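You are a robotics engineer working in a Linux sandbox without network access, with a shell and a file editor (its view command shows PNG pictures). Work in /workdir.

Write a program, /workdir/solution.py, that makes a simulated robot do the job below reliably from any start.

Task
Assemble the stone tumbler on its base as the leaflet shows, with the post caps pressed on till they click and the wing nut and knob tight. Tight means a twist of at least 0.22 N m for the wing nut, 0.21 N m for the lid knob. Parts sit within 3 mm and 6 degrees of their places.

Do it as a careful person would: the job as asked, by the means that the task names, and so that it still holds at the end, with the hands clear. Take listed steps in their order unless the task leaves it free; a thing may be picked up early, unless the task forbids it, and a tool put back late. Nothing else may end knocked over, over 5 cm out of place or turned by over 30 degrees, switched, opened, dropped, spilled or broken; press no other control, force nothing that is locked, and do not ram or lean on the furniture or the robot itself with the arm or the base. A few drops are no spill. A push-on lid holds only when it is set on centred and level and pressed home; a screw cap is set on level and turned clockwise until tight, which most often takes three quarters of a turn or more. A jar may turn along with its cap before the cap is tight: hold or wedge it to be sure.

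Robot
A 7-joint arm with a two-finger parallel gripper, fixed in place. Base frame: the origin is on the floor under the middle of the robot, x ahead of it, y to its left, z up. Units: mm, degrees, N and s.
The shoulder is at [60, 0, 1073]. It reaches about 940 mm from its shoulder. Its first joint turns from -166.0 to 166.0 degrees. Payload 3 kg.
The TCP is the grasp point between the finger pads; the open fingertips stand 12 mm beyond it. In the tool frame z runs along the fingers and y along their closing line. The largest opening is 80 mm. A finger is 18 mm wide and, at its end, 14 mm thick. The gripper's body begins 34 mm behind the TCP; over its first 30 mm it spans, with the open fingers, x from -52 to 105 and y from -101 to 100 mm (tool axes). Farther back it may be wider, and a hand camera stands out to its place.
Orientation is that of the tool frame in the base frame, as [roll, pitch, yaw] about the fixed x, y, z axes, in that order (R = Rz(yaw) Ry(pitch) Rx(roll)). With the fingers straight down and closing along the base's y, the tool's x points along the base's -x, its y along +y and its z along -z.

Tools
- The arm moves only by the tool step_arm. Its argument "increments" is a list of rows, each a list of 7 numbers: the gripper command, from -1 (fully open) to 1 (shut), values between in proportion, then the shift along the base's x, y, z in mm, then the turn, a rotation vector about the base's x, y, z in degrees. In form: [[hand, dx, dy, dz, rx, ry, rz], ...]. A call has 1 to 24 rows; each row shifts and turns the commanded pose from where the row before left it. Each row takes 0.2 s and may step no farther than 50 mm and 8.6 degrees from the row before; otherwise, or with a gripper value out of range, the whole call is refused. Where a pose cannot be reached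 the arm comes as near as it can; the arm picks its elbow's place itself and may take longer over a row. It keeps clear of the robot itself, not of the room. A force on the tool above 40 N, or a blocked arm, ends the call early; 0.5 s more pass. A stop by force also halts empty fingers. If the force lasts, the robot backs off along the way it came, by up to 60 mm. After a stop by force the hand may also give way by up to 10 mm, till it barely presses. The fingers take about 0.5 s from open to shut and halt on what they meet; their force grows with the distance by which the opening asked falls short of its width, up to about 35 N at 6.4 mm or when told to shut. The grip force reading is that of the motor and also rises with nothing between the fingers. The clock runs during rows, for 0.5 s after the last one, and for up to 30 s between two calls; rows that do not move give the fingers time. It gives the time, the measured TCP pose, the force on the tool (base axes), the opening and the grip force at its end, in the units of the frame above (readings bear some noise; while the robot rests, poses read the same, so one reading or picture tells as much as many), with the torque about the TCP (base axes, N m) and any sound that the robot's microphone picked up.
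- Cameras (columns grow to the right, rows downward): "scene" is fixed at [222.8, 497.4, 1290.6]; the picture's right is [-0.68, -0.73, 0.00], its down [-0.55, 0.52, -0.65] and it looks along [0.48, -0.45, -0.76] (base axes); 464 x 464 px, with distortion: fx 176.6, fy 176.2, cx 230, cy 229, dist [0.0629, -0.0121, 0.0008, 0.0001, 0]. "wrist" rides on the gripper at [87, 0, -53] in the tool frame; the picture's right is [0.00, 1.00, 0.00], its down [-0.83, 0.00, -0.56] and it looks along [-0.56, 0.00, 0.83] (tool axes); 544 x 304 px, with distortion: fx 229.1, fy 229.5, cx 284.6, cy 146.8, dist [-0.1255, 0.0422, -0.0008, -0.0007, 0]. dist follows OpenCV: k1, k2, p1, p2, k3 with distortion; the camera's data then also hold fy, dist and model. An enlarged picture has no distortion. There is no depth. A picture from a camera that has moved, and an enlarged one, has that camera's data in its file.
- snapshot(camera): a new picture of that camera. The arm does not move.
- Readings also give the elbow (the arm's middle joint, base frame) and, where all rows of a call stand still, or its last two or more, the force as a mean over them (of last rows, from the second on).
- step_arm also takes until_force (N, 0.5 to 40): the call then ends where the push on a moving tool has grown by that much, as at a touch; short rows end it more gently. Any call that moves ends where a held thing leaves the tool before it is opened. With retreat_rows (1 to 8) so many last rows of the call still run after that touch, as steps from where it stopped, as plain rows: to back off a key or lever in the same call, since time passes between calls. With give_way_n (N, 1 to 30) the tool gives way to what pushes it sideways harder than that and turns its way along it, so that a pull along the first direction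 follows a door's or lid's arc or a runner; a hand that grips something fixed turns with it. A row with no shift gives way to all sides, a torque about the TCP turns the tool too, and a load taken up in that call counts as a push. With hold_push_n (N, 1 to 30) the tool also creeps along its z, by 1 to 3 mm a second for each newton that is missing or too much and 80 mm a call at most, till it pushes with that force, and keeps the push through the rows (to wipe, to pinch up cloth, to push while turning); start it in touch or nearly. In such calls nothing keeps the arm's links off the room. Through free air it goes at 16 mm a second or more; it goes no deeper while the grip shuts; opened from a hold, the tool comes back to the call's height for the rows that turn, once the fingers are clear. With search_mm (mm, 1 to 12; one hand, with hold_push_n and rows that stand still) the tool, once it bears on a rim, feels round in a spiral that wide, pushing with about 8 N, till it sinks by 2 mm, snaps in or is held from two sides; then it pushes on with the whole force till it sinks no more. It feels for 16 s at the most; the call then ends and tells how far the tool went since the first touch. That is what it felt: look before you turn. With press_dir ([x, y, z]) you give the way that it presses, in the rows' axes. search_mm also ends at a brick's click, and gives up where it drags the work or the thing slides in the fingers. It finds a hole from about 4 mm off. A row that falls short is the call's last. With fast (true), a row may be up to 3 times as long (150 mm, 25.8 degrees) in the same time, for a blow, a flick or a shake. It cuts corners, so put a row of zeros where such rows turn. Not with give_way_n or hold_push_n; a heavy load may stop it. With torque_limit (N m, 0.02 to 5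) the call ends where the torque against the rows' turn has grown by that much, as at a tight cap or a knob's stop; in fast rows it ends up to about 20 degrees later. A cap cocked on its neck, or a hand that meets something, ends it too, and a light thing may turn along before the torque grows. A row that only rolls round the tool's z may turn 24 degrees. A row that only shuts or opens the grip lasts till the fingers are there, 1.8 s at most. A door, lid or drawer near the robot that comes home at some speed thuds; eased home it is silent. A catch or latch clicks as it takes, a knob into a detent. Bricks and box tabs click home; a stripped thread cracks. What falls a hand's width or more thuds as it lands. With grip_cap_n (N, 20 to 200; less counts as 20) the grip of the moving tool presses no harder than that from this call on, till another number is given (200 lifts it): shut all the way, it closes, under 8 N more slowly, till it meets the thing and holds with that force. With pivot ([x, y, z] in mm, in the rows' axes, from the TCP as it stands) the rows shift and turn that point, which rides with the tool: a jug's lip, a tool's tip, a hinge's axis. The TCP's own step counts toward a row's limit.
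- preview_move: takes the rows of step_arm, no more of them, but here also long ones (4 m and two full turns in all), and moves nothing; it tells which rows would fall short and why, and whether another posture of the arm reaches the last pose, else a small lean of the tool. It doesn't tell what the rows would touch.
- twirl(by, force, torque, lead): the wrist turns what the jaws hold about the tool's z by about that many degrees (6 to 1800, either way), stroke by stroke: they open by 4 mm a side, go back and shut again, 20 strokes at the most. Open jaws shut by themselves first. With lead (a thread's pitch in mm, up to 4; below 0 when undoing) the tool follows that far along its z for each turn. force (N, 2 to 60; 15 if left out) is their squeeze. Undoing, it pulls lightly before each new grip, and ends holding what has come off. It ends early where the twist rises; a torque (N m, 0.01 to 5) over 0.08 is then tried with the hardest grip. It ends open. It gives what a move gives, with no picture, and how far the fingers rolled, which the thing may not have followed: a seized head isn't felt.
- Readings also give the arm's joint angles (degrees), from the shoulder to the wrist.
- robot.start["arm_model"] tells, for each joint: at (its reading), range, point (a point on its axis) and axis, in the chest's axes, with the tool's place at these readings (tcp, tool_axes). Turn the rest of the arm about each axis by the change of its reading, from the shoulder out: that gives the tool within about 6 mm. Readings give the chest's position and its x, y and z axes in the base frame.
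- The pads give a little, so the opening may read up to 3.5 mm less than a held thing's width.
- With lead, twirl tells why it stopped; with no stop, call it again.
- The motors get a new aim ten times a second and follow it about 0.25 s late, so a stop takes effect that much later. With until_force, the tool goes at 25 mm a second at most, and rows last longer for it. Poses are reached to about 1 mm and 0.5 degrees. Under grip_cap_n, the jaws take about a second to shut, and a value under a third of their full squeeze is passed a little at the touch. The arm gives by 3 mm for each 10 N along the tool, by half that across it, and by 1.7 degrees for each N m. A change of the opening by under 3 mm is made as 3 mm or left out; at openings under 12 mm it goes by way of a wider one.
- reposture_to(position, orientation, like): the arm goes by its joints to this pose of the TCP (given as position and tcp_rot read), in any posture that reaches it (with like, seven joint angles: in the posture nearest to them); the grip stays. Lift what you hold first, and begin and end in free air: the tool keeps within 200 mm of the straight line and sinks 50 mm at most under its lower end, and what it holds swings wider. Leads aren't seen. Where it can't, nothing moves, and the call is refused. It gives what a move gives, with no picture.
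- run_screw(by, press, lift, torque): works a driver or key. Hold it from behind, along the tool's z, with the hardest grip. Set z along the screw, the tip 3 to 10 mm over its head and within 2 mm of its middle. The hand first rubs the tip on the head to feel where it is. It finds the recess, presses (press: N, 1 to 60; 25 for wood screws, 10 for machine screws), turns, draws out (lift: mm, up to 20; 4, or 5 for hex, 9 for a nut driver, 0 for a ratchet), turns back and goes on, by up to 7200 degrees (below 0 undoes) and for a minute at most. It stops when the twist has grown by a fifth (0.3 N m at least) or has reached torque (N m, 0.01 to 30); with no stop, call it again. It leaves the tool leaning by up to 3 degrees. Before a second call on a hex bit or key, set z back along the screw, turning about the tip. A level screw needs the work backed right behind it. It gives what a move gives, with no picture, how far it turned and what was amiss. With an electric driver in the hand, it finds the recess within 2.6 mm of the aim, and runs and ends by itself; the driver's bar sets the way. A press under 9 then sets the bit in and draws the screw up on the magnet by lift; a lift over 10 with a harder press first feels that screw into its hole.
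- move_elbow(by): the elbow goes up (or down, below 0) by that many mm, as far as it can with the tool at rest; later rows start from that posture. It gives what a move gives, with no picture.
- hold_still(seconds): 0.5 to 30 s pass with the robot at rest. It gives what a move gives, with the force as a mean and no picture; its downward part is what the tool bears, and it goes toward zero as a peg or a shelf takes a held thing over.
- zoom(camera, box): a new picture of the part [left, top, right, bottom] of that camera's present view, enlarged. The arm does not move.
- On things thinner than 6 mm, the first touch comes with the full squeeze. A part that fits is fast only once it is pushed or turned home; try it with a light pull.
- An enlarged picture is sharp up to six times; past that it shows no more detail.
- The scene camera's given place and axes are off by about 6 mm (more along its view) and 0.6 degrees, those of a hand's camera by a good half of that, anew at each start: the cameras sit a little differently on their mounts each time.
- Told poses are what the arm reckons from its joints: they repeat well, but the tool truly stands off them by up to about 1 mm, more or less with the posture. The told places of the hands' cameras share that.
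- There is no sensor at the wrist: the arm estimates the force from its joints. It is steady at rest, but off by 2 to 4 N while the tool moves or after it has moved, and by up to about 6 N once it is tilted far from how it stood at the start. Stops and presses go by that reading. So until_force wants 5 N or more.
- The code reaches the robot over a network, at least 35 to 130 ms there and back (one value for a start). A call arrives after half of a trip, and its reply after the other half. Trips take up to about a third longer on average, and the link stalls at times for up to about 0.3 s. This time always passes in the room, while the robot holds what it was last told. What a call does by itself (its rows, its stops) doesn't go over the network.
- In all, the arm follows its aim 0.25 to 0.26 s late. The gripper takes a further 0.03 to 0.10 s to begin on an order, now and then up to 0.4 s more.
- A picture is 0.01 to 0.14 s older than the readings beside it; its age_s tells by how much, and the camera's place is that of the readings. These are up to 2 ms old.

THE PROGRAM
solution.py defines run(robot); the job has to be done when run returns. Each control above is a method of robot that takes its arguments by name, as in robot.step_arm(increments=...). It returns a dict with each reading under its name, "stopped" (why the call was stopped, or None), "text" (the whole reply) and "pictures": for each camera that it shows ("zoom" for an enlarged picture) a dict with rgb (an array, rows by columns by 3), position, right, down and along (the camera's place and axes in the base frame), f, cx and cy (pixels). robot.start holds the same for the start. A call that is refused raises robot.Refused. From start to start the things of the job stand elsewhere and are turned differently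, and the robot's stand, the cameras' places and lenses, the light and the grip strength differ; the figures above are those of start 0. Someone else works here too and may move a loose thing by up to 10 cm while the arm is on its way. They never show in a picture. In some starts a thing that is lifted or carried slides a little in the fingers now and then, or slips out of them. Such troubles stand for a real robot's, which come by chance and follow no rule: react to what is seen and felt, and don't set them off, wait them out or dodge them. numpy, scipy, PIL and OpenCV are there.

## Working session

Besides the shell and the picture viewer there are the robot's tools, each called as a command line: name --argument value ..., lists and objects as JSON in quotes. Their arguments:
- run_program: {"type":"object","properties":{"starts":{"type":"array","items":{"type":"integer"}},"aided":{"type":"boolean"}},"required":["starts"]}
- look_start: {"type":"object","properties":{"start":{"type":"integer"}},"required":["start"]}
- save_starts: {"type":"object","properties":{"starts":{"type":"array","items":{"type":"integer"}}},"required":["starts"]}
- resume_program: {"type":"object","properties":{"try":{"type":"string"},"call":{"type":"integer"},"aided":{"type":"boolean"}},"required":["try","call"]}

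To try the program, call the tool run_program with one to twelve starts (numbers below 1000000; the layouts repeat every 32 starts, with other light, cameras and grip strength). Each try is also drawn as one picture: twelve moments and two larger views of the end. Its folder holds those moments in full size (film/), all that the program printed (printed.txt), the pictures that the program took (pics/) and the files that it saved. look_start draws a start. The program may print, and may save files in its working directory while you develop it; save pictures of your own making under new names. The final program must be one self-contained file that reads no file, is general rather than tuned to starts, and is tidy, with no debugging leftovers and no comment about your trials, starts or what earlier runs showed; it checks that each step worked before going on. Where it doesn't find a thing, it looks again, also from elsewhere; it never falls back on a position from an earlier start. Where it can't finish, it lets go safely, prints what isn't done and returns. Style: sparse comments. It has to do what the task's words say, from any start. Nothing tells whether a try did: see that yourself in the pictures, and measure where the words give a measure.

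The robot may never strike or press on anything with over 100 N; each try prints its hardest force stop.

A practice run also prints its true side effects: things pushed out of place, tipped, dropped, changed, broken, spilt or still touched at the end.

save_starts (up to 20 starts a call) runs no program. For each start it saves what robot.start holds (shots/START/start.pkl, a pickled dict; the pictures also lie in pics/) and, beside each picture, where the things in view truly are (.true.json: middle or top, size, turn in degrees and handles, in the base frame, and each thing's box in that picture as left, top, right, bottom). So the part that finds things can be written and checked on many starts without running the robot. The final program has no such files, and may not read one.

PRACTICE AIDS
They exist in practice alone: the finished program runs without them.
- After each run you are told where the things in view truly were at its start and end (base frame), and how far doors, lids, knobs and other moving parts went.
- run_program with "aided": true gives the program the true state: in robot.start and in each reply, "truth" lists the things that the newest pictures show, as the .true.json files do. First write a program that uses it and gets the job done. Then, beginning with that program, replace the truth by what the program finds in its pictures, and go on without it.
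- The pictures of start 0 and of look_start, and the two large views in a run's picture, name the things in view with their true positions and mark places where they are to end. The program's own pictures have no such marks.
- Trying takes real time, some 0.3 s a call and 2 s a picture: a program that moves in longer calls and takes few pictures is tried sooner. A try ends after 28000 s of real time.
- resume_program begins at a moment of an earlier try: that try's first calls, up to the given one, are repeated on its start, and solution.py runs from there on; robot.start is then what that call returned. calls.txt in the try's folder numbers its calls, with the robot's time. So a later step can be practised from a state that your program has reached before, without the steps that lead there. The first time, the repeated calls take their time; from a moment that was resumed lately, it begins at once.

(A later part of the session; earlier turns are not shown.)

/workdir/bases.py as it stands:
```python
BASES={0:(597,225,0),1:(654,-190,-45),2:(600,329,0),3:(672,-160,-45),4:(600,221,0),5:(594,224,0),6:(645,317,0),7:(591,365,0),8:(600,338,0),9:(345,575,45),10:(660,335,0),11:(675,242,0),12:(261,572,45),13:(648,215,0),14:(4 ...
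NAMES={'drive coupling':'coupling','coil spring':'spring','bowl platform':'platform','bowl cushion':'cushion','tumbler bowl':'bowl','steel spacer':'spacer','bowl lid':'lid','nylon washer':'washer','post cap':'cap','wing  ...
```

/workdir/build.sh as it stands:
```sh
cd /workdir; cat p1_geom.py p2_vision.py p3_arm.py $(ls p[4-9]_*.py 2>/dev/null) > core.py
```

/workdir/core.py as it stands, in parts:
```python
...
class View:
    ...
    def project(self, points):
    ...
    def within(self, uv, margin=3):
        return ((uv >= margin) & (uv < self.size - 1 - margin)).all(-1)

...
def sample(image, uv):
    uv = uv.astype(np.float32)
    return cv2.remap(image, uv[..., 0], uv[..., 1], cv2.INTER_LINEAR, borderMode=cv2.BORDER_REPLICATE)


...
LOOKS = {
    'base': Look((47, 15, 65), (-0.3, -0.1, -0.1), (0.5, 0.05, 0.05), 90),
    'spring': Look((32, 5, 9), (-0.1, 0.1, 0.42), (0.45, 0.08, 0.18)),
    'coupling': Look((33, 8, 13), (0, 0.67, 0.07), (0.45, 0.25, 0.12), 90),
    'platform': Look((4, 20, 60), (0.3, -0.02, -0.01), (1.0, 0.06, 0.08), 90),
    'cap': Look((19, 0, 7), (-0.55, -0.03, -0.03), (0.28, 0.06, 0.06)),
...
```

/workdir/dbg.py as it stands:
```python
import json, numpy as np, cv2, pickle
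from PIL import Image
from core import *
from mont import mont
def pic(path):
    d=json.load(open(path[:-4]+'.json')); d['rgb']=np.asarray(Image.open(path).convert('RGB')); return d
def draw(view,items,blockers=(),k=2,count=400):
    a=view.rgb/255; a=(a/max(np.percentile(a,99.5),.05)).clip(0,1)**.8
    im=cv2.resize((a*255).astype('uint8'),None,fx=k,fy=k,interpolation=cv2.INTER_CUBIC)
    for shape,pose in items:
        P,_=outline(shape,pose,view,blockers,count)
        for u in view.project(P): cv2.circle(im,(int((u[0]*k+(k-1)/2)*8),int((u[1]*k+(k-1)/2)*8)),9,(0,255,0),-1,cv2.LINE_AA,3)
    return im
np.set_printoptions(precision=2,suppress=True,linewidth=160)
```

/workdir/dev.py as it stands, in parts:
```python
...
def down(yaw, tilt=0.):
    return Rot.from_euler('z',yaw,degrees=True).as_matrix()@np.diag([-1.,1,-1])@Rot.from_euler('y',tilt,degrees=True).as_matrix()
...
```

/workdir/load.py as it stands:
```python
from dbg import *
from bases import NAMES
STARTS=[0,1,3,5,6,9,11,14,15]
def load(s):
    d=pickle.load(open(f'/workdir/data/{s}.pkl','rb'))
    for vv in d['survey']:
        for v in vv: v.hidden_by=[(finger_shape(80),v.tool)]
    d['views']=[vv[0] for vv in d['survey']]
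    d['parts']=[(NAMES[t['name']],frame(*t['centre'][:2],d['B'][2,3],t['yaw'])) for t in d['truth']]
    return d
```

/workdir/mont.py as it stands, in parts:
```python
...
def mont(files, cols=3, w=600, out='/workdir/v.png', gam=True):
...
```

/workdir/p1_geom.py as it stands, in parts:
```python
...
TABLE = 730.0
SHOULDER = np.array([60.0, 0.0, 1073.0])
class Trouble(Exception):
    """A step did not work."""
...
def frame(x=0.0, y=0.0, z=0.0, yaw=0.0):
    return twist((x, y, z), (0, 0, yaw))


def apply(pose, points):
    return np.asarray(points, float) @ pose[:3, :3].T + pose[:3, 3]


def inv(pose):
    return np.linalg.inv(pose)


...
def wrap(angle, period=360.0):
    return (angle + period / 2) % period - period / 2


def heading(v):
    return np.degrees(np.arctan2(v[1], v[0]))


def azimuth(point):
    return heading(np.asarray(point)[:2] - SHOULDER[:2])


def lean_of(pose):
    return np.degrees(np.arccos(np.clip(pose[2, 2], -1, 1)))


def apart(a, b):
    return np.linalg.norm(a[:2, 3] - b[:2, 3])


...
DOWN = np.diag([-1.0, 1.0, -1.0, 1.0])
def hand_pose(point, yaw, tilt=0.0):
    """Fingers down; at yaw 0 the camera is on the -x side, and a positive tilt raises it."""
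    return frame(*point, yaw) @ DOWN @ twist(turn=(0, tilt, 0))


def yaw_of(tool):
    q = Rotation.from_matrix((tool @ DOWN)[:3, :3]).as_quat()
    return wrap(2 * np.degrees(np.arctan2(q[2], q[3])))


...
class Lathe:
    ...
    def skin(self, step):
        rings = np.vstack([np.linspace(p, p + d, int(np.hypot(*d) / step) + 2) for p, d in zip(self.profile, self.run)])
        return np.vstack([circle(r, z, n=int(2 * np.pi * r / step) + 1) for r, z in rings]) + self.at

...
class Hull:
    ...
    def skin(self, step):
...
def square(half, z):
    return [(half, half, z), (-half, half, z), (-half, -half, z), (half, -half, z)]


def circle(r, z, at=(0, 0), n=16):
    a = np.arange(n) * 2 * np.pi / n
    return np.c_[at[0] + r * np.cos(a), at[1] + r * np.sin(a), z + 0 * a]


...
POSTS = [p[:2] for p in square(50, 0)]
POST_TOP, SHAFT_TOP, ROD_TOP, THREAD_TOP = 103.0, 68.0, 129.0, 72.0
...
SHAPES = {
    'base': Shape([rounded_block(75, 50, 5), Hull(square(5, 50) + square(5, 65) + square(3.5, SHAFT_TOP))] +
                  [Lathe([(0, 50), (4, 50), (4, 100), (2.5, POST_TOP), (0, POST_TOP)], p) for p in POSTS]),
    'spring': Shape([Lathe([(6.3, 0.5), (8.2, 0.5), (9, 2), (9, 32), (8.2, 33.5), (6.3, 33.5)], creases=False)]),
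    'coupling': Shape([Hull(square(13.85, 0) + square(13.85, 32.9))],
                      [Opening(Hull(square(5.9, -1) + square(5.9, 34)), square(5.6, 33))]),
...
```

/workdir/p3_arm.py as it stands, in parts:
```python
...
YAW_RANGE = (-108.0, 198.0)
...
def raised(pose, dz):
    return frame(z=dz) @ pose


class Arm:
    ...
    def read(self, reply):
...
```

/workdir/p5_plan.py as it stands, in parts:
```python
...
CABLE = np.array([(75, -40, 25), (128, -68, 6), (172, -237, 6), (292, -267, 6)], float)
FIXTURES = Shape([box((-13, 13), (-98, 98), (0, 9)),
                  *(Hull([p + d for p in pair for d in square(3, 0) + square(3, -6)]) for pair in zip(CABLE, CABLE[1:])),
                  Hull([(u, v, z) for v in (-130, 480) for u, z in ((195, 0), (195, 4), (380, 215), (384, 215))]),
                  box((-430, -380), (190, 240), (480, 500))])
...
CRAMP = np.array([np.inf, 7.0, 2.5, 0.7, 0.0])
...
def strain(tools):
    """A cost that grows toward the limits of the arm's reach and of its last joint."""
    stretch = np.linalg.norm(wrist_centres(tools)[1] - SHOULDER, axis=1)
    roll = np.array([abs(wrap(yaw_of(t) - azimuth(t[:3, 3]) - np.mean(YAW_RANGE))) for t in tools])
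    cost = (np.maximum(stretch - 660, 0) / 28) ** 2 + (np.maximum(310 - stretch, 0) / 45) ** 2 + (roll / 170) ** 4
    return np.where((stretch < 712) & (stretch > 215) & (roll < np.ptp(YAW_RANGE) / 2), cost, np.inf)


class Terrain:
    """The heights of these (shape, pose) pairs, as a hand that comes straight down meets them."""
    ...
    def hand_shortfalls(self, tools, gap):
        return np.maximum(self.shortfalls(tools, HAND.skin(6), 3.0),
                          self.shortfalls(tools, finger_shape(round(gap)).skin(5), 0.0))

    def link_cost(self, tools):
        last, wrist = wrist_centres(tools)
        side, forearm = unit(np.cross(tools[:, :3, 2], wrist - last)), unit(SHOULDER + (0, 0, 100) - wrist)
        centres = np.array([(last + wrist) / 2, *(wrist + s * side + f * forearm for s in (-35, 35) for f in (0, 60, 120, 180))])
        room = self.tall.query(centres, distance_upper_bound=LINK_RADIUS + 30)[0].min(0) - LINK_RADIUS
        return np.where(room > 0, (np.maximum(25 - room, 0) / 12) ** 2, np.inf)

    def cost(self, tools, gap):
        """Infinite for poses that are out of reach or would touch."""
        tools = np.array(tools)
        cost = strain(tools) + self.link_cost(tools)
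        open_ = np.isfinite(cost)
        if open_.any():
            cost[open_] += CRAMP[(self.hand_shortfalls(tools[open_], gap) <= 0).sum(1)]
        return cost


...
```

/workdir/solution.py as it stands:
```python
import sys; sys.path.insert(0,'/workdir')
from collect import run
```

```bash
cd /workdir; for r in 016 017 018; do echo "== $r"; cat runs/${r}_start0/solution.py | tail -n +3; done; head -c 3500 runs/018_start0/printed.txt; echo ...; tail -n 32 runs/018_start0/printed.txt | cut -c1-150
```

```text
== 016
def tq(a):
    r=a.point-R[:3,3]; return np.cross(r,a.force)[2]/1000
def run(robot):
    a=mk(robot); psi=184; z=880
    a.open_to(20)
    for k in range(12):
        a.move(wing(psi,z+45)); p=nutlook(a,psi,z); z=p[2,3]; psi+=wrap(heading(p[:3,0])-psi,180)
        a.move(wing(psi,z+18),step=3,until_force=6); a.open_to(11)
        ok=True
        for e in (60,120,180):
            ok=a.follow([wing(psi-d,z+18) for d in np.arange(e-55,e+1,5)],1,until_force=6); st(a,f'turn {yaw_of(a.pose):.0f}')
            if not ok: break
        if not ok: break
        a.open_to(20); a.move(wing(psi-180,z+45)); a.follow([wing(psi-180+d,z+45) for d in np.arange(7.5,181,7.5)]); psi+=6
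        if psi>200: psi-=180
    psi=yaw_of(a.pose)
    for k in range(30):
        psi-=3; a.follow([wing(psi,z+18)],3); st(a,f'{psi:.0f} {heading(a.point-R[:3,3]):.1f} {tq(a):.3f}')
        if tq(a)>.45: break
== 017
def tq(a):
    r=a.point-R[:3,3]; return np.cross(r,a.force)[2]/1000
def run(robot):
    a=mk(robot,.72); z=878.5
    psi=-130
    for d in range(-145,-124,5): a.follow([wing(d,z+17.5)],0)
    a.open_to(20); a.move(raised(a.aim,28),step=8); a.follow([wing(-125+d,z+45) for d in np.arange(7.5,181,7.5)]); psi=55
    p=nutlook(a,psi,z); psi+=wrap(heading(p[:3,0])-psi,180)
    a.move(wing(psi,z+18),step=3,until_force=6); a.open_to(11)
    for k in range(45):
        psi-=4; a.follow([wing(psi,z+18)],3); st(a,f'{psi:.0f} {heading(a.point-R[:3,3]):.1f} {tq(a):.3f}')
        if tq(a)>.75 or a.stopped: break
== 018
def run(robot):
    a=mk(robot,.72); z=878.5
    a.follow([wing(d,z+18) for d in range(-54,-30,4)]); a.open_to(20); a.move(raised(a.aim,80),step=10)
    a.move(hand_pose((500,200,1000),0))
    print(robot.reposture_to(position=[500,200,1000],orientation=[180,0,180],like=[24,0,0,130,0,50,24])['text']); a.follow([],1); a.aim=a.pose
    h=pick0(a,'lid',TR['lid'][0],hand_pose((0,0,23),50),56,z=1000)
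    T=R@frame(0,0,168,-30)
    over(a,'lid',h,T,46,z=1000)
    a.move(raised(a.aim,-52),step=2,until_force=8); part(a,h,T,' low')
    let_go(a,50,50); look(a,'lid',T,'lid_on')
    h=pick0(a,'washer',TR['washer'][0],hand_pose((0,0,13),16),40,z=1000)
    T=R@frame(0,0,196)
    over(a,'washer',h,T,18,z=1000)
    a.move(raised(a.aim,-24),step=2,until_force=8); part(a,h,T,' low')
    let_go(a,36,50); look(a,'washer',T,'washer_on')
    h=pick0(a,'knob',TR['knob'][0],hand_pose((0,0,13.5),0),46,z=1000)
    T=R@frame(0,0,206,60)
    over(a,'knob',h,T,9,z=1000)
    a.move(raised(a.aim,-14),step=1,until_force=6); part(a,h,T,' low')
    print(a.reply['text'])
t: 926.3
position: [499.9, 199.8, 999.9]
tcp_rot: [179.9, -0.1, -180.0]
ft_force: [0.8, 0.3, 1.4]
moment: [-0.05, 0.07, 0.0]
finger_gap: 19.9
gripper_force: 0.1
joint angles: [28.2, -5.7, -3.8, 136.5, -0.3, 49.2, 24.6]
elbow: [106.9, 19.0, 1396.1]
chest position: [0.1, 0.0, 1072.7]
chest axes: [[1.0, 0.0, 0.0], [0.0, 1.0, 0.0], [0.0, 0.0, 1.0]]
lid at [446.84 452.95 730.    -0.     0.     0.  ] 0.66
 down t=937.3 p=[446.7 452.7 753.1] F=[-1.1  0.1  0.4] M=[0.0, -0.1, -0.15] gap=55.9 gf=0.0  
 shut t=938.6 p=[446.6 452.7 752.9] F=[-1.28 -0.17  0.25] M=[0.0, 0.07, -0.05] gap=35.4 gf=35.3  
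 up t=940.3 p=[447.  452.4 777.4] F=[-0.27  0.52 -0.05] M=[0.02, 0.14, -0.13] gap=0.0 gf=27.1 stopped in row 7: the held thing left the tool; the commanded pose is  {'stopped in row 7': 'the held thing left the tool; the commanded pose is now the measured one'}
  in hand change [ 1.55  0.1   0.31 -0.11 -0.87  0.01] 0.16
  in hand change [ 0.73 -0.44 -0.76  0.15 -0.4  -0.04] 0.16
  err [-0.61 -0.81 -0.9   0.2  -0.1   0.  ]
 low t=953.6 p=[597.5 223.9 954.8] F=[-0.2  0.2  1.8] M=[0.02, 0.16, -0.07] gap=0.0 gf=27.6 stopped in row 11: the force on the tool changed by as much as was ask {'stopped in row 11': "the force on the tool changed by as much as was asked; the commanded pose now lies on the row's line, as far along as the tool got"}
    part [ 0.96 -0.52 33.7  -0.13 -0.15 -0.  ]
 open t=955.0 p=[597.6 224.  955.1] F=[0.55 0.52 0.92] M=[-0.07, 0.17, 0.0] gap=49.7 gf=0.0  
  z [597.11 224.81 894.86   0.     0.   -30.1 ] 0.26988441942607944
washer at [482.51 190.71 730.     0.     0.    -0.  ] 0.75
 down t=966.1 p=[490.2 196.2 852.2] F=[-3.8 -0.8  6.3] M=[0.07, -0.5, 0.02] gap=39.7 gf=0.1 stopped in row 3: the force on the tool passed its limit at 46 N (the  {'stops so far': '3, the hardest at 46 N', 'stopped in row 3': 'the force on the tool passed its limit at 46 N (the readings are from after the stop); the commanded pose is now the measured one'}
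 shut t=967.5 p=[490.  196.2 852.7] F=[-2.46 -0.41  4.97] M=[0.02, -0.23, -0.06] gap=0.0 gf=27.3  {'stops so far': '3, the hardest at 46 N'}
 up t=969.4 p=[489.8 195.8 877. ] F=[0.28 0.19 0.65] M=[-0.03, 0.17, -0.04] gap=0.0 gf=26.7  {'stops so far': '3, the hardest at 46 N'}
  in hand change [-0.23 -0.11 -1.5  -0.18  1.35 -0.17] 0.16
  in hand change [ 0.22  0.02 -0.09 -0.29 -0.17  0.21] 0.08
  err [-0.39 -0.27 -0.35 -0.01  0.1  -0.1 ]
 low t=982.2 p=[ 605.   230.3 1044.6] F=[-0.98  0.33  1.  ] M=[0.09, 0.02, -0.02] gap=0.0 gf=26.9  {'stops so far': '3, the hardest at 46 N'}
    part [-0.1  -0.14 -3.58 -0.03  0.1   0.1 ]
 open t=983.5 p=[ 605.   230.3 1044.6] F=[-0.47  0.62  1.21] M=[0.07, 0.11, 0.0] gap=36.0 gf=0.0  {'stops so far': '3, the hardest at 46 N'}
  z [597.2  224.95 924.57  -0.     0.    -0.1 ] 0.10990911731358292
knob at [ 502.24 -116.79  730.      0.     -0.      0.  ] 0.62
 down t=1000.2 p=[ 502.  -116.1  743.5] F=[-0.7 -0.2  0.8] M=[0.06, -0.13, 0.01] gap=46.0 gf=0.1  {'stops so far': '3, the hardest at 46 N'}
 shut t=1001.6 p=[ 502.  -116.2  743.4] F=[-0.65 -0.18  0.85] M=[0.07, -0.13, 0.03] gap=30.6 gf=34.8  {'stops so far': '3, the hardest at 46 N'}
 up t=1003.5 p=[ 502.5 -116.5  768.1] F=[-0.37 -0.47 -0.19] M=[0.05, 0.18, -0.09] gap=30.6 gf=34.6  {'stops so far': '3, the hardest at 46 N'}
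  in hand change [-4.1  -0.29  2.65 -0.12  1.96  0.25] 0.83
  in hand change [-3.5  -0.27  2.21 -0.41  2.51  0.26] 0.78
  err [ 0.13  0.14  0.3  -0.4  -0.3  -0.4 ]
 low t=1017.5 p=[596.6 225.  956.5] F=...
 shut t=967.5 p=[490.  196.2 852.7] F=[-2.46 -0.41  4.97] M=[0.02, -0.23, -0.06] gap=0.0 gf=27.3  {'stops so far': '3, the hardest at 46 N'}
 up t=969.4 p=[489.8 195.8 877. ] F=[0.28 0.19 0.65] M=[-0.03, 0.17, -0.04] gap=0.0 gf=26.7  {'stops so far': '3, the hardest at 46 N'}
  in hand change [-0.23 -0.11 -1.5  -0.18  1.35 -0.17] 0.16
  in hand change [ 0.22  0.02 -0.09 -0.29 -0.17  0.21] 0.08
  err [-0.39 -0.27 -0.35 -0.01  0.1  -0.1 ]
 low t=982.2 p=[ 605.   230.3 1044.6] F=[-0.98  0.33  1.  ] M=[0.09, 0.02, -0.02] gap=0.0 gf=26.9  {'stops so far': '3, the hardest at 46 N'}
    part [-0.1  -0.14 -3.58 -0.03  0.1   0.1 ]
 open t=983.5 p=[ 605.   230.3 1044.6] F=[-0.47  0.62  1.21] M=[0.07, 0.11, 0.0] gap=36.0 gf=0.0  {'stops so far': '3, the hardest at 46 N'}
  z [597.2  224.95 924.57  -0.     0.    -0.1 ] 0.10990911731358292
knob at [ 502.24 -116.79  730.      0.     -0.      0.  ] 0.62
 down t=1000.2 p=[ 502.  -116.1  743.5] F=[-0.7 -0.2  0.8] M=[0.06, -0.13, 0.01] gap=46.0 gf=0.1  {'stops so far': '3, the hardest at 46 N'}
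 shut t=1001.6 p=[ 502.  -116.2  743.4] F=[-0.65 -0.18  0.85] M=[0.07, -0.13, 0.03] gap=30.6 gf=34.8  {'stops so far': '3, the hardest at 46 N'}
 up t=1003.5 p=[ 502.5 -116.5  768.1] F=[-0.37 -0.47 -0.19] M=[0.05, 0.18, -0.09] gap=30.6 gf=34.6  {'stops so far': '3, the hardest at 46 N'}
  in hand change [-4.1  -0.29  2.65 -0.12  1.96  0.25] 0.83
  in hand change [-3.5  -0.27  2.21 -0.41  2.51  0.26] 0.78
  err [ 0.13  0.14  0.3  -0.4  -0.3  -0.4 ]
 low t=1017.5 p=[596.6 225.  956.5] F=[-1.   0.1  0.7] M=[-0.04, -0.06, -0.05] gap=30.6 gf=35.0 stopped in row 8: the force on the tool changed by as 
    part [ 0.1  -0.02  7.    0.4  -0.3   0.4 ]
t: 1017.5
position: [596.6, 225.0, 956.5]
tcp_rot: [179.6, 0.7, -119.6]
ft_force: [-1.0, 0.1, 0.7]
moment: [-0.04, -0.06, -0.05]
finger_gap: 30.6
gripper_force: 35.0
joint angles: [21.7, 13.4, 0.9, 119.0, 0.7, 47.2, -38.3]
elbow: [201.9, 58.1, 1360.9]
joints allow a turn about the tool's z of: [160.0, -180.0]
chest position: [0.1, 0.0, 1072.7]
chest axes: [[1.0, 0.0, 0.0], [0.0, 1.0, 0.0], [0.0, 0.0, 1.0]]
stops so far: 3, the hardest at 46 N
stopped in row 8: the force on the tool changed by as much as was asked; the commanded pose now lies on the row's line, as far along as the tool got
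```

```bash
cd /workdir; grep -v "^  nut" runs/016_start0/printed.txt | awk 'NR%3==0 || /stop/' | cut -c1-125 | tail -n 26; echo; tail -n 22 runs/017_start0/printed.txt | cut -c1-110
```

```text
turn 7 t=738.8 p=[620.3 228.3 897.7] F=[ 0.9 -0.1  0.5] M=[0.13, 0.07, -0.05] gap=10.9 gf=0.0  
turn 20 t=762.7 p=[619.1 233.7 898. ] F=[ 0.2  1.5 -0.2] M=[0.08, 0.1, 0.07] gap=11.1 gf=0.3  
turn -145 t=793.2 p=[580.4 212.5 896.7] F=[-1.3  0.3  1.1] M=[-0.06, 0.08, -0.09] gap=11.0 gf=0.1  
turn -139 t=817.7 p=[581.8 210.9 896.2] F=[ 0.3 -1.2  0.9] M=[-0.07, -0.2, -0.13] gap=11.3 gf=0.6  
turn -117 t=841.2 p=[589.9 204.2 895.2] F=[-0.4 -0.3  0.7] M=[0.05, 0.08, 0.05] gap=11.3 gf=0.1 stopped in row 11: the force 
-126 -119.9 0.168 t=845.3 p=[586.1 205.6 895.7] F=[ 6.53 -3.78 -0.63] M=[0.17, 0.13, -0.05] gap=12.2 gf=3.0  
-135 -128.5 0.120 t=849.4 p=[583.3 207.4 895.9] F=[ 4.74 -2.69 -0.49] M=[-0.13, -0.19, -0.05] gap=12.1 gf=2.7  
-144 -136.1 0.184 t=853.4 p=[581.1 209.4 896. ] F=[ 5.69 -5.94  1.79] M=[0.04, 0.09, -0.06] gap=12.4 gf=4.1  
-153 -139.1 0.178 t=856.3 p=[580.2 210.2 895.8] F=[ 3.8 -7.2  2.6] M=[0.1, -0.05, -0.17] gap=12.3 gf=3.7 out of reach, approa
  File "<frozen runpy>", line 88, in _run_code
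  File "solution.py", line 20, in run
  File "/workdir/core.py", line 455, in follow

-18 0.8 0.240 t=898.3 p=[619.  225.2 896.2] F=[ 8.69 11.15 -1.09] M=[-0.05, 0.06, -0.17] gap=12.9 gf=6.5  
-22 -2.9 0.274 t=899.7 p=[618.9 223.8 896.2] F=[10.41 12.09 -0.2 ] M=[0.06, -0.29, -0.02] gap=13.2 gf=7.4  
-26 -7.1 0.278 t=901.0 p=[619.  222.2 896. ] F=[13.64 11.08 -1.08] M=[0.03, -0.15, -0.06] gap=13.3 gf=7.8  
-30 -11.1 0.268 t=902.4 p=[618.7 220.7 896.1] F=[15.69  9.41 -2.46] M=[0.24, -0.11, -0.23] gap=13.5 gf=8.6  
-34 -15.7 0.312 t=903.7 p=[618.2 219.  896.2] F=[16.62 10.2  -1.67] M=[0.02, -0.26, -0.23] gap=13.8 gf=8.7  
-38 -20.2 0.343 t=905.1 p=[617.9 217.3 896.3] F=[16.61 10.48 -2.24] M=[0.13, -0.12, -0.12] gap=13.8 gf=9.2  
-42 -24.2 0.398 t=906.4 p=[617.2 215.9 895.9] F=[19.94 10.94 -3.14] M=[-0.03, -0.18, -0.22] gap=14.3 gf=11.1  
-46 -28.0 0.412 t=907.8 p=[616.8 214.5 896.2] F=[21.93  9.37 -3.33] M=[0.09, -0.22, -0.05] gap=14.3 gf=10.9  
-50 -32.5 0.456 t=909.1 p=[615.9 213.  896.2] F=[24.92  8.55 -3.33] M=[0.23, -0.08, -0.24] gap=14.7 gf=12.5  
-54 -36.5 0.450 t=910.5 p=[615.2 211.6 896.2] F=[23.    8.01 -3.71] M=[0.05, -0.24, -0.24] gap=14.5 gf=11.1  
-58 -41.2 0.493 t=911.9 p=[614.1 210.1 896.3] F=[25.3   6.99 -4.85] M=[0.16, -0.18, -0.21] gap=14.8 gf=12.6  
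-62 -44.8 0.491 t=913.2 p=[613.2 209.  896.4] F=[25.56  5.28 -3.27] M=[0.06, 0.0, -0.19] gap=14.8 gf=12.0  
-66 -49.8 0.574 t=914.6 p=[611.8 207.6 896.3] F=[27.72  6.45 -4.63] M=[0.03, -0.11, -0.22] gap=15.1 gf=14.1  
-70 -52.6 0.576 t=915.9 p=[611.1 206.7 896.3] F=[29.25  3.16 -5.57] M=[-0.03, -0.04, -0.38] gap=15.3 gf=14.0  
-74 -57.8 0.604 t=917.3 p=[609.4 205.5 896.3] F=[28.7   3.89 -4.22] M=[0.08, -0.24, -0.09] gap=15.4 gf=14.7  
-78 -61.8 0.650 t=918.6 p=[608.1 204.6 896.4] F=[30.43  2.96 -5.21] M=[0.18, -0.1, -0.13] gap=15.5 gf=15.1  
-82 -64.7 0.620 t=920.5 p=[607.2 203.7 896.3] F=[28.48  1.62  0.12] M=[-0.06, -0.23, -0.21] gap=14.2 gf=15.3  
-86 -67.7 0.687 t=921.8 p=[606.1 203.2 896.6] F=[31.31  0.87 -5.61] M=[0.18, -0.23, -0.31] gap=14.3 gf=15.7  
-90 -71.9 0.683 t=923.2 p=[604.5 202.5 896.4] F=[30.94 -1.34 -2.08] M=[-0.12, -0.22, -0.23] gap=14.4 gf=15.8  
-94 -75.6 0.728 t=924.5 p=[603.1 202.  896.6] F=[32.24 -1.78 -2.17] M=[-0.11, -0.17, -0.16] gap=14.5 gf=15.7  
-98 -79.3 0.734 t=925.9 p=[601.6 201.7 896.6] F=[32.32 -3.65 -3.49] M=[0.19, -0.06, -0.16] gap=14.4 gf=16.1  
-102 -82.6 0.766 t=927.3 p=[600.3 201.1 896.5] F=[32.8  -4.82 -2.34] M=[0.01, -0.2, -0.35] gap=14.4 gf=16.5  
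```

```bash
cd /workdir; python3 - <<'E'
s=open('/workdir/p5_plan.py').read()
s=s[:s.index("    def cost(self, tools, gap):")]+'''    def rate(self, tools, gap, slack=0.0):
        """Costs, infinite for poses that are out of reach or would touch, and by how much each has to be raised."""
        cost, lift = strain(tools) + self.link_cost(tools), np.zeros(len(tools))
        possible = np.isfinite(cost)
        if possible.any():
            short = self.hand_shortfalls(tools[possible], gap)
            lift[possible] = np.clip(short[:, 2], 0, slack)
            cost[possible] += CRAMP[(short <= lift[possible, None]).sum(1)]
        return cost + lift / 40, lift


# ---------------------------------------------------------------- the parts, and ways to hold them

class Seat(NamedTuple):
    """Where a part goes. Heights count from the table: its underside, and the top of what it goes onto."""
    kind: str
    z: float
    guide: float = 84.3 + ROD_TOP
    at: tuple = (0, 0)
    slide: float = 0.0


STEPS = [[Seat('spring', 50, POST_TOP, at) for at in POSTS] + [Seat('coupling', 50, SHAFT_TOP)],
         [Seat('platform', 84.3, POST_TOP)],
         [Seat('cap', 89, POST_TOP, at) for at in POSTS],
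         [Seat('cushion', 88.6, slide=90)], [Seat('bowl', 98.8)],
         [Seat('spacer', 139, slide=40)], [Seat('nut', 154.5, slide=24)],
         [Seat('lid', 168)], [Seat('washer', 196)], [Seat('knob', 210)]]


class Hold(NamedTuple):
    """The pads meet the part at one of `levels`, `depth` beyond the TCP; the fingertips stay above `floor`."""
    width: float
    levels: tuple
    depth: float = 8.0
    floor: float = 0.0
    best_tilt: float = 0.0
    tilt_cost: float = 1.0
    yaws: tuple = tuple(range(0, 360, 10))
    aside: float = 0.0


HOLDS = {
    'spring': Hold(18, (25, 32), 3, tilt_cost=0.5),
    'coupling': Hold(27.7, (25, 32), 3, tilt_cost=0.5, yaws=(0, 90, 180, 270)),
    'platform': Hold(5, (102,), 3, tilt_cost=0.5),
    'cap': Hold(17.5, (11, 16), 5),
    'cushion': Hold(54, (5,)),
    'bowl': Hold(4, (64,), 3, best_tilt=30, tilt_cost=0.2, aside=71.6),
    'spacer': Hold(27.5, (5,)),
    'nut': Hold(19, (6,), yaws=tuple((side + d) % 360 for side in (0, 180) for d in range(-30, 31, 10))),
    'lid': Hold(35.6, (16,), floor=10),
    'washer': Hold(23.5, (5,)),
    'knob': Hold(30.8, (6,)),
}
TILTS = (-30, -20, -10, 0, 8, 16, 24, 32, 40)
YAWS = np.arange(0, 360, 10)
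TURNS = np.array([frame(yaw=yaw) for yaw in YAWS])


def opening(kind):
    return max(HOLDS[kind].width + 9, 20)


def grips(kind):
    """The tool's poses in the part's frame (ways by yaws) and their costs."""
    hold, tools, costs = HOLDS[kind], [], []
    for (rank, level), tilt, side in product(enumerate(hold.levels), TILTS, {hold.aside, -hold.aside}):
        tool = hand_pose((0, side, level), 0, tilt) @ frame(z=-hold.depth)
        lowest = apply(tool, [(9, 0, 12), (-9, 0, 12)])[:, 2].min()
        tools.append(TURNS @ raised(tool, max(hold.floor + 1.5 - lowest, 0)))
        costs.append(1.5 * rank + hold.tilt_cost * ((tilt - hold.best_tilt) / 16) ** 2)
    return np.array(tools), np.array(costs)


def fitting_turns(kind):
    """Indices of the yaws at which the part goes onto its seat."""
    return np.flatnonzero(YAWS % (90 if LOOKS[kind].period == 90 else 10) == 0)


class Part:
    def __init__(self, kind, pose):
        self.kind, self.pose, self.shape, self.barred = kind, pose, SHAPES[kind], []


class Grasp(NamedTuple):
    cost: float
    part: Part
    tool: np.ndarray
    seat: Seat


class Bench:
    """What stands where, and what the hand can do there."""

    def __init__(self, base):
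        self.base = self.rod = base
        self.loose, self.fitted = [], []
        self.steps = [list(step) for step in STEPS]

    def target(self, seat):
        return (self.base if seat.guide <= POST_TOP else self.rod) @ frame(*seat.at, seat.z)

    def parts(self, *without):
        return [part for part in self.fitted + self.loose if part not in without]

    def solids(self, parts):
        return [(SHAPES['base'], self.base)] + [(part.shape, part.pose) for part in parts]

    def terrain(self, near, parts):
        return Terrain(self.solids(parts) + [(FIXTURES, self.base)], near)

    def ceiling(self, *without):
        return max(apply(pose, shape.skin(6))[:, 2].max() for shape, pose in self.solids(self.parts(*without)))

    def rate_seat(self, seat, tools, parts):
        """Costs and lifts for letting go at the seat, with the tool at these poses in the seat's frame."""
        tools = self.target(seat) @ tools
        cost, lift = self.terrain(self.target(seat), parts).rate(tools, opening(seat.kind), seat.slide)
        return cost + strain(raised(tools, seat.guide - seat.z + 20)), lift

    def grasp(self, part, parts, seats=()):
        """The cheapest way to take the part from among `parts`, such that it can go to one of the seats."""
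        tools, own = grips(part.kind)
        allowed = np.isin(YAWS, HOLDS[part.kind].yaws)
        takes = (part.pose @ tools[:, allowed]).reshape(-1, 4, 4)
        taking = self.terrain(part.pose, parts).rate(takes, opening(part.kind))[0]
        for tool in part.barred:
            taking += 6 * (np.abs(takes[:, :3, :3] - tool[:3, :3]).max((1, 2)) < 0.4)
        cost = np.full(tools.shape[:2], np.inf)
        cost[:, allowed] = own[:, None] + taking.reshape(len(own), -1)
        costs = []
        for seat in seats:
            placing = self.rate_seat(seat, tools.reshape(-1, 4, 4), parts)[0].reshape(cost.shape)
            if seat.kind == 'knob':
                placing[tools[..., 2, 2] > -0.999] = np.inf
            costs.append(cost + np.min([np.roll(placing, k, 1) for k in fitting_turns(seat.kind)], 0))
        costs = np.array(costs or [cost])
        s, way, yaw = np.unravel_index(costs.argmin(), costs.shape)
        return Grasp(costs.min(), part, tools[way, yaw], seats[s] if seats else None)

    def foreseen(self, part):
        """What will stand about when this part is the last of its step to be fitted."""
        seats = [seat for step in self.steps for seat in step]
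        step = next(step for step in self.steps if part.kind in [seat.kind for seat in step])
        own = next(seat for seat in step if seat.kind == part.kind)
        done = [seat for seat in seats[:seats.index(step[-1]) + 1] if seat != own]
        waiting = [p for p in self.loose if p is not part and p.kind not in [seat.kind for seat in done]]
        return self.fitted + [Part(seat.kind, self.target(seat)) for seat in done] + waiting, [own]

    def next_grasp(self):
        """What to take next: a part for its seat or, with no seat, one that has to be moved to a free spot."""
        step = self.steps[0]
        due = [part for part in self.loose if part.kind in [seat.kind for seat in step]]
        if not due:
            raise Trouble(f'the {step[0].kind} is nowhere to be seen')
        if step[0].kind in ('platform', 'bowl'):
            for part in self.loose:
                if part not in due and apart(part.pose, self.base) < 260:
                    later = self.grasp(part, *self.foreseen(part)).cost
                    if later > 7 and (now := self.clearing(part)) and now.cost < later - 2:
                        return now
        options = []
        for part in due:
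            now = self.grasp(part, self.parts(part), [seat for seat in step if seat.kind == part.kind])
            later = self.grasp(part, *self.foreseen(part)).cost if len(due) > 1 else now.cost
            if np.isinf(now.cost) and np.isinf(later) and (clearing := self.clearing(part)):
                return clearing
            options.append((now.cost - 0.9 * min(later, 30), now))
        best = min(options, key=lambda option: option[0])[1]
        best = best if np.isfinite(best.cost) else self.clearing(best.part)
        if best is None:
            raise Trouble(f'there is no room to grip the {step[0].kind}')
        return best

    def clearing(self, part):
        """A grasp that moves the part itself or, failing that, the neighbour that is in its way."""
        own = self.grasp(part, self.parts(part))
        options = [(own.cost, own)]
        if own.cost > 7:
            for other in self.loose:
                if other is not part and apart(other.pose, part.pose) < 200:
                    freed = self.grasp(part, self.parts(part, other)).cost
                    if freed < own.cost - 3:
                        grasp = self.grasp(other, self.parts(other))
                        options.append((freed + grasp.cost + 3, grasp))
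        cost, grasp = min(options, key=lambda option: option[0])
        return grasp if np.isfinite(cost) else None

    def free_spot(self, part, held):
        """A pose on the table, well clear of everything, at which the tool can set the part down."""
        size = np.hypot(*part.shape.skin(6)[:, :2].T).max()
        parts = self.parts(part)
        u, v = np.meshgrid(np.arange(-225 + size, 170, 15), np.arange(-345 + size, 480, 15))
        spots = apply(self.base, np.stack([u, v, 0 * u], -1).reshape(-1, 3))
        points = np.vstack([apply(pose, shape.skin(6)) for shape, pose in self.solids(parts) + [(FIXTURES, self.base)]])
        room, tall = (KDTree(p[:, :2]).query(spots[:, :2])[0] - size
                      for p in (points, np.vstack([points[points[:, 2] > TABLE + 45], apply(self.base, square(75, 0))])))
        reach = np.linalg.norm(spots[:, :2] - SHOULDER[:2], axis=1)
        merit = np.minimum(room, 50) + 0.3 * np.minimum(tall, 130) - 0.3 * np.maximum(np.abs(reach - 560) - 130 - size, 0)
        merit[room < 12] = -np.inf
        for _ in range(12):
            if np.isinf(merit.max()):
                break
            spot = frame(*spots[merit.argmax()])
            cost = self.terrain(spot, parts).rate(spot @ TURNS @ inv(held), opening(part.kind))[0]
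            if cost.min() < 3:
                return spot @ TURNS[cost.argmin()]
            merit[np.linalg.norm(spots - spot[:3, 3], axis=1) < 30] = -np.inf
        raise Trouble(f'there is no free spot for the {part.kind}')
'''
open('/workdir/p5_plan.py','w').write(s)
s=open('/workdir/p5_plan.py').read()
s=s.replace("""    roll = np.array([abs(wrap(yaw_of(t) - azimuth(t[:3, 3]) - np.mean(YAW_RANGE))) for t in tools])
""","""    roll = np.abs(wrap(yaw_of(tools) - azimuth(tools[:, :3, 3]) - np.mean(YAW_RANGE)))
""")
open('/workdir/p5_plan.py','w').write(s)
s=open('/workdir/p1_geom.py').read()
s=s.replace("return np.degrees(np.arctan2(v[1], v[0]))","return np.degrees(np.arctan2(v[..., 1], v[..., 0]))").replace("heading(np.asarray(point)[:2] - SHOULDER[:2])","heading(np.asarray(point)[..., :2] - SHOULDER[:2])")
s=s.replace("""    q = Rotation.from_matrix((tool @ DOWN)[:3, :3]).as_quat()
    return wrap(2 * np.degrees(np.arctan2(q[2], q[3])))""","""    r = tool @ DOWN
    return np.degrees(np.arctan2(r[..., 1, 0] - r[..., 0, 1], r[..., 0, 0] + r[..., 1, 1]))""")
open('/workdir/p1_geom.py','w').write(s)
E
sh build.sh; cat > t10.py <<'E'
from load import *
import time,sys
RAD=dict(spring=9.5,coupling=19,platform=85,cap=9,cushion=27,bowl=74,spacer=14,nut=21,lid=75,washer=12,knob=16)
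def layout(seed,Bs):
    r=np.random.default_rng(seed); B=Bs[seed%len(Bs)]; parts=[]
    while True:
      parts=[]; ok=True
      for k in['bowl','lid','platform','cushion','coupling','nut','knob','spacer','washer']+['spring']*4+['cap']*4:
        for _ in range(500):
            lo,hi={'bowl':((20,130),(118,335)),'lid':((-150,180),(-75,370)),'platform':((25,-300),(105,-165))}.get(k,((-235+RAD[k],-355+RAD[k]),(185,200)))
            p=r.uniform(lo,hi); P=B@frame(*p,0,r.uniform(0,360)); rr=np.linalg.norm(P[:2,3]-SHOULDER[:2])
            db=min(np.linalg.norm(np.maximum(np.abs(p)-75,0)),np.linalg.norm(np.maximum(np.abs(p)-(13,98),0)))-RAD[k]
            dc=np.linalg.norm(np.vstack([np.linspace(a,b,20) for a,b in zip(CABLE,CABLE[1:])])[:,:2]-p,axis=1).min()-RAD[k]
            if db>(-3 if k=='bowl' else 13) and dc>8 and 275<rr<(890 if RAD[k]>50 else 830) and all(apart(P,q)>RAD[k]+RAD[kk]+(14 if 'bowl' in(k,kk) else 20) for kk,q in parts): parts.append((k,P)); break
        else: ok=False
      if ok: return B,parts
def sim(B,parts,tag):
    b=Bench(B); b.loose=[Part(k,p) for k,p in parts]; out=[]; t=time.time()
    d=lambda p:f"{p.kind}{apply(inv(B),p.pose[:3,3])[:2].round()}r{np.linalg.norm(p.pose[:2,3]-SHOULDER[:2]):.0f}"
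    try:
        for n in range(30):
            if not b.steps: break
            g=b.next_grasp(); p=g.part
            if g.seat is None:
                o=d(p); p.pose=b.free_spot(p,inv(g.tool)); out.append(f'MOVE {o} c{g.cost:.0f}->{apply(inv(B),p.pose[:3,3])[:2].round()}')
            else:
                if g.cost>8: out.append(f'{d(p)} c{g.cost:.0f} t{lean_of(g.tool@DOWN):.0f}')
                b.loose.remove(p); b.fitted.append(p); p.pose=b.target(g.seat); b.steps[0].remove(g.seat); b.steps=[s for s in b.steps if s]
        else: out.append('LOOP')
    except Trouble as e: out.append(f'FAIL {e} '+' '.join(d(p) for p in b.loose if p.kind in [s.kind for s in b.steps[0]]))
    print(tag,f'{time.time()-t:.0f}s','; '.join(out),flush=True)
if __name__=='__main__':
  D=[load(s) for s in STARTS]
  if len(sys.argv)<2:
    for s,d in zip(STARTS,D):
        ps=d['parts']+([('knob',d['B']@frame(-90,-345))] if len(d['parts'])<17 else []); sim(d['B'],ps,s)
  else:
    for seed in range(int(sys.argv[1]),int(sys.argv[2])): sim(*layout(seed,[d['B'] for d in D]),seed)
E
timeout 550 python3 t10.py
```

```text
0 77s 
1 71s 
3 72s 
5 74s 
6 59s 
9 62s MOVE cushion[147.  55.]r800 c2->[-198.  417.]
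11 63s MOVE bowl[ 71. 208.]r857 c0->[-151.  449.]
14 65s MOVE knob[-207. -343.]r233 c3->[ -15. -330.]
```

```bash
cd /workdir; cat > t11.py <<'E'
from load import *
# shelf post: back-project survey views on the plane u=-405 (horizontal v, vertical z) and on the floor plan at table height
tiles=[]
for s in (0,9,14):
    d=load(s)
    for i in (5,6,7):
        v=d['views'][i]; U,V=np.meshgrid(np.arange(-600,-200,2.),np.arange(450,50,-2.),indexing='ij'); P=apply(d['B'],np.stack([U,V,0*U-730],-1)); uv=v.project(P)
        im=(sample(v.rgb,uv)*v.within(uv)[...,None]).astype('uint8'); e=apply(inv(d['B']),v.eye); cv2.putText(im,f'{s} {e[0]:.0f} {e[1]:.0f}',(2,12),0,.4,(255,0,0)); cv2.circle(im,(int((450-216)/2),int(195/2)),4,(255,0,0),1); tiles.append(im)
mont(tiles,3,400)
E
python3 t11.py; python3 - <<'E'
import cProfile,pstats
from t10 import *
d=load(6); b=Bench(d['B']); b.loose=[Part(k,p) for k,p in d['parts']]; b.next_grasp()
cProfile.run('b.next_grasp()','/tmp/p'); pstats.Stats('/tmp/p').sort_stats('tottime').print_stats(8)
E
```

```text
Sat Dec 26 07:45:41 2026    /tmp/p

         30506 function calls in 9.547 seconds

   Ordered by: internal time
   List reduced from 154 to 8 due to restriction <8>

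   ncalls  tottime  percall  cumtime  percall filename:lineno(function)
       64    5.453    0.085    7.533    0.118 /workdir/core.py:731(shortfalls)
       96    1.254    0.013    1.954    0.020 /workdir/core.py:727(cells)
      128    0.572    0.004    0.572    0.004 {dilate}
       32    0.333    0.010    0.333    0.010 {method 'at' of 'numpy.ufunc' objects}
     1228    0.290    0.000    0.290    0.000 {method 'reduce' of 'numpy.ufunc' objects}
      160    0.276    0.002    0.276    0.002 {method 'astype' of 'numpy.ndarray' objects}
```

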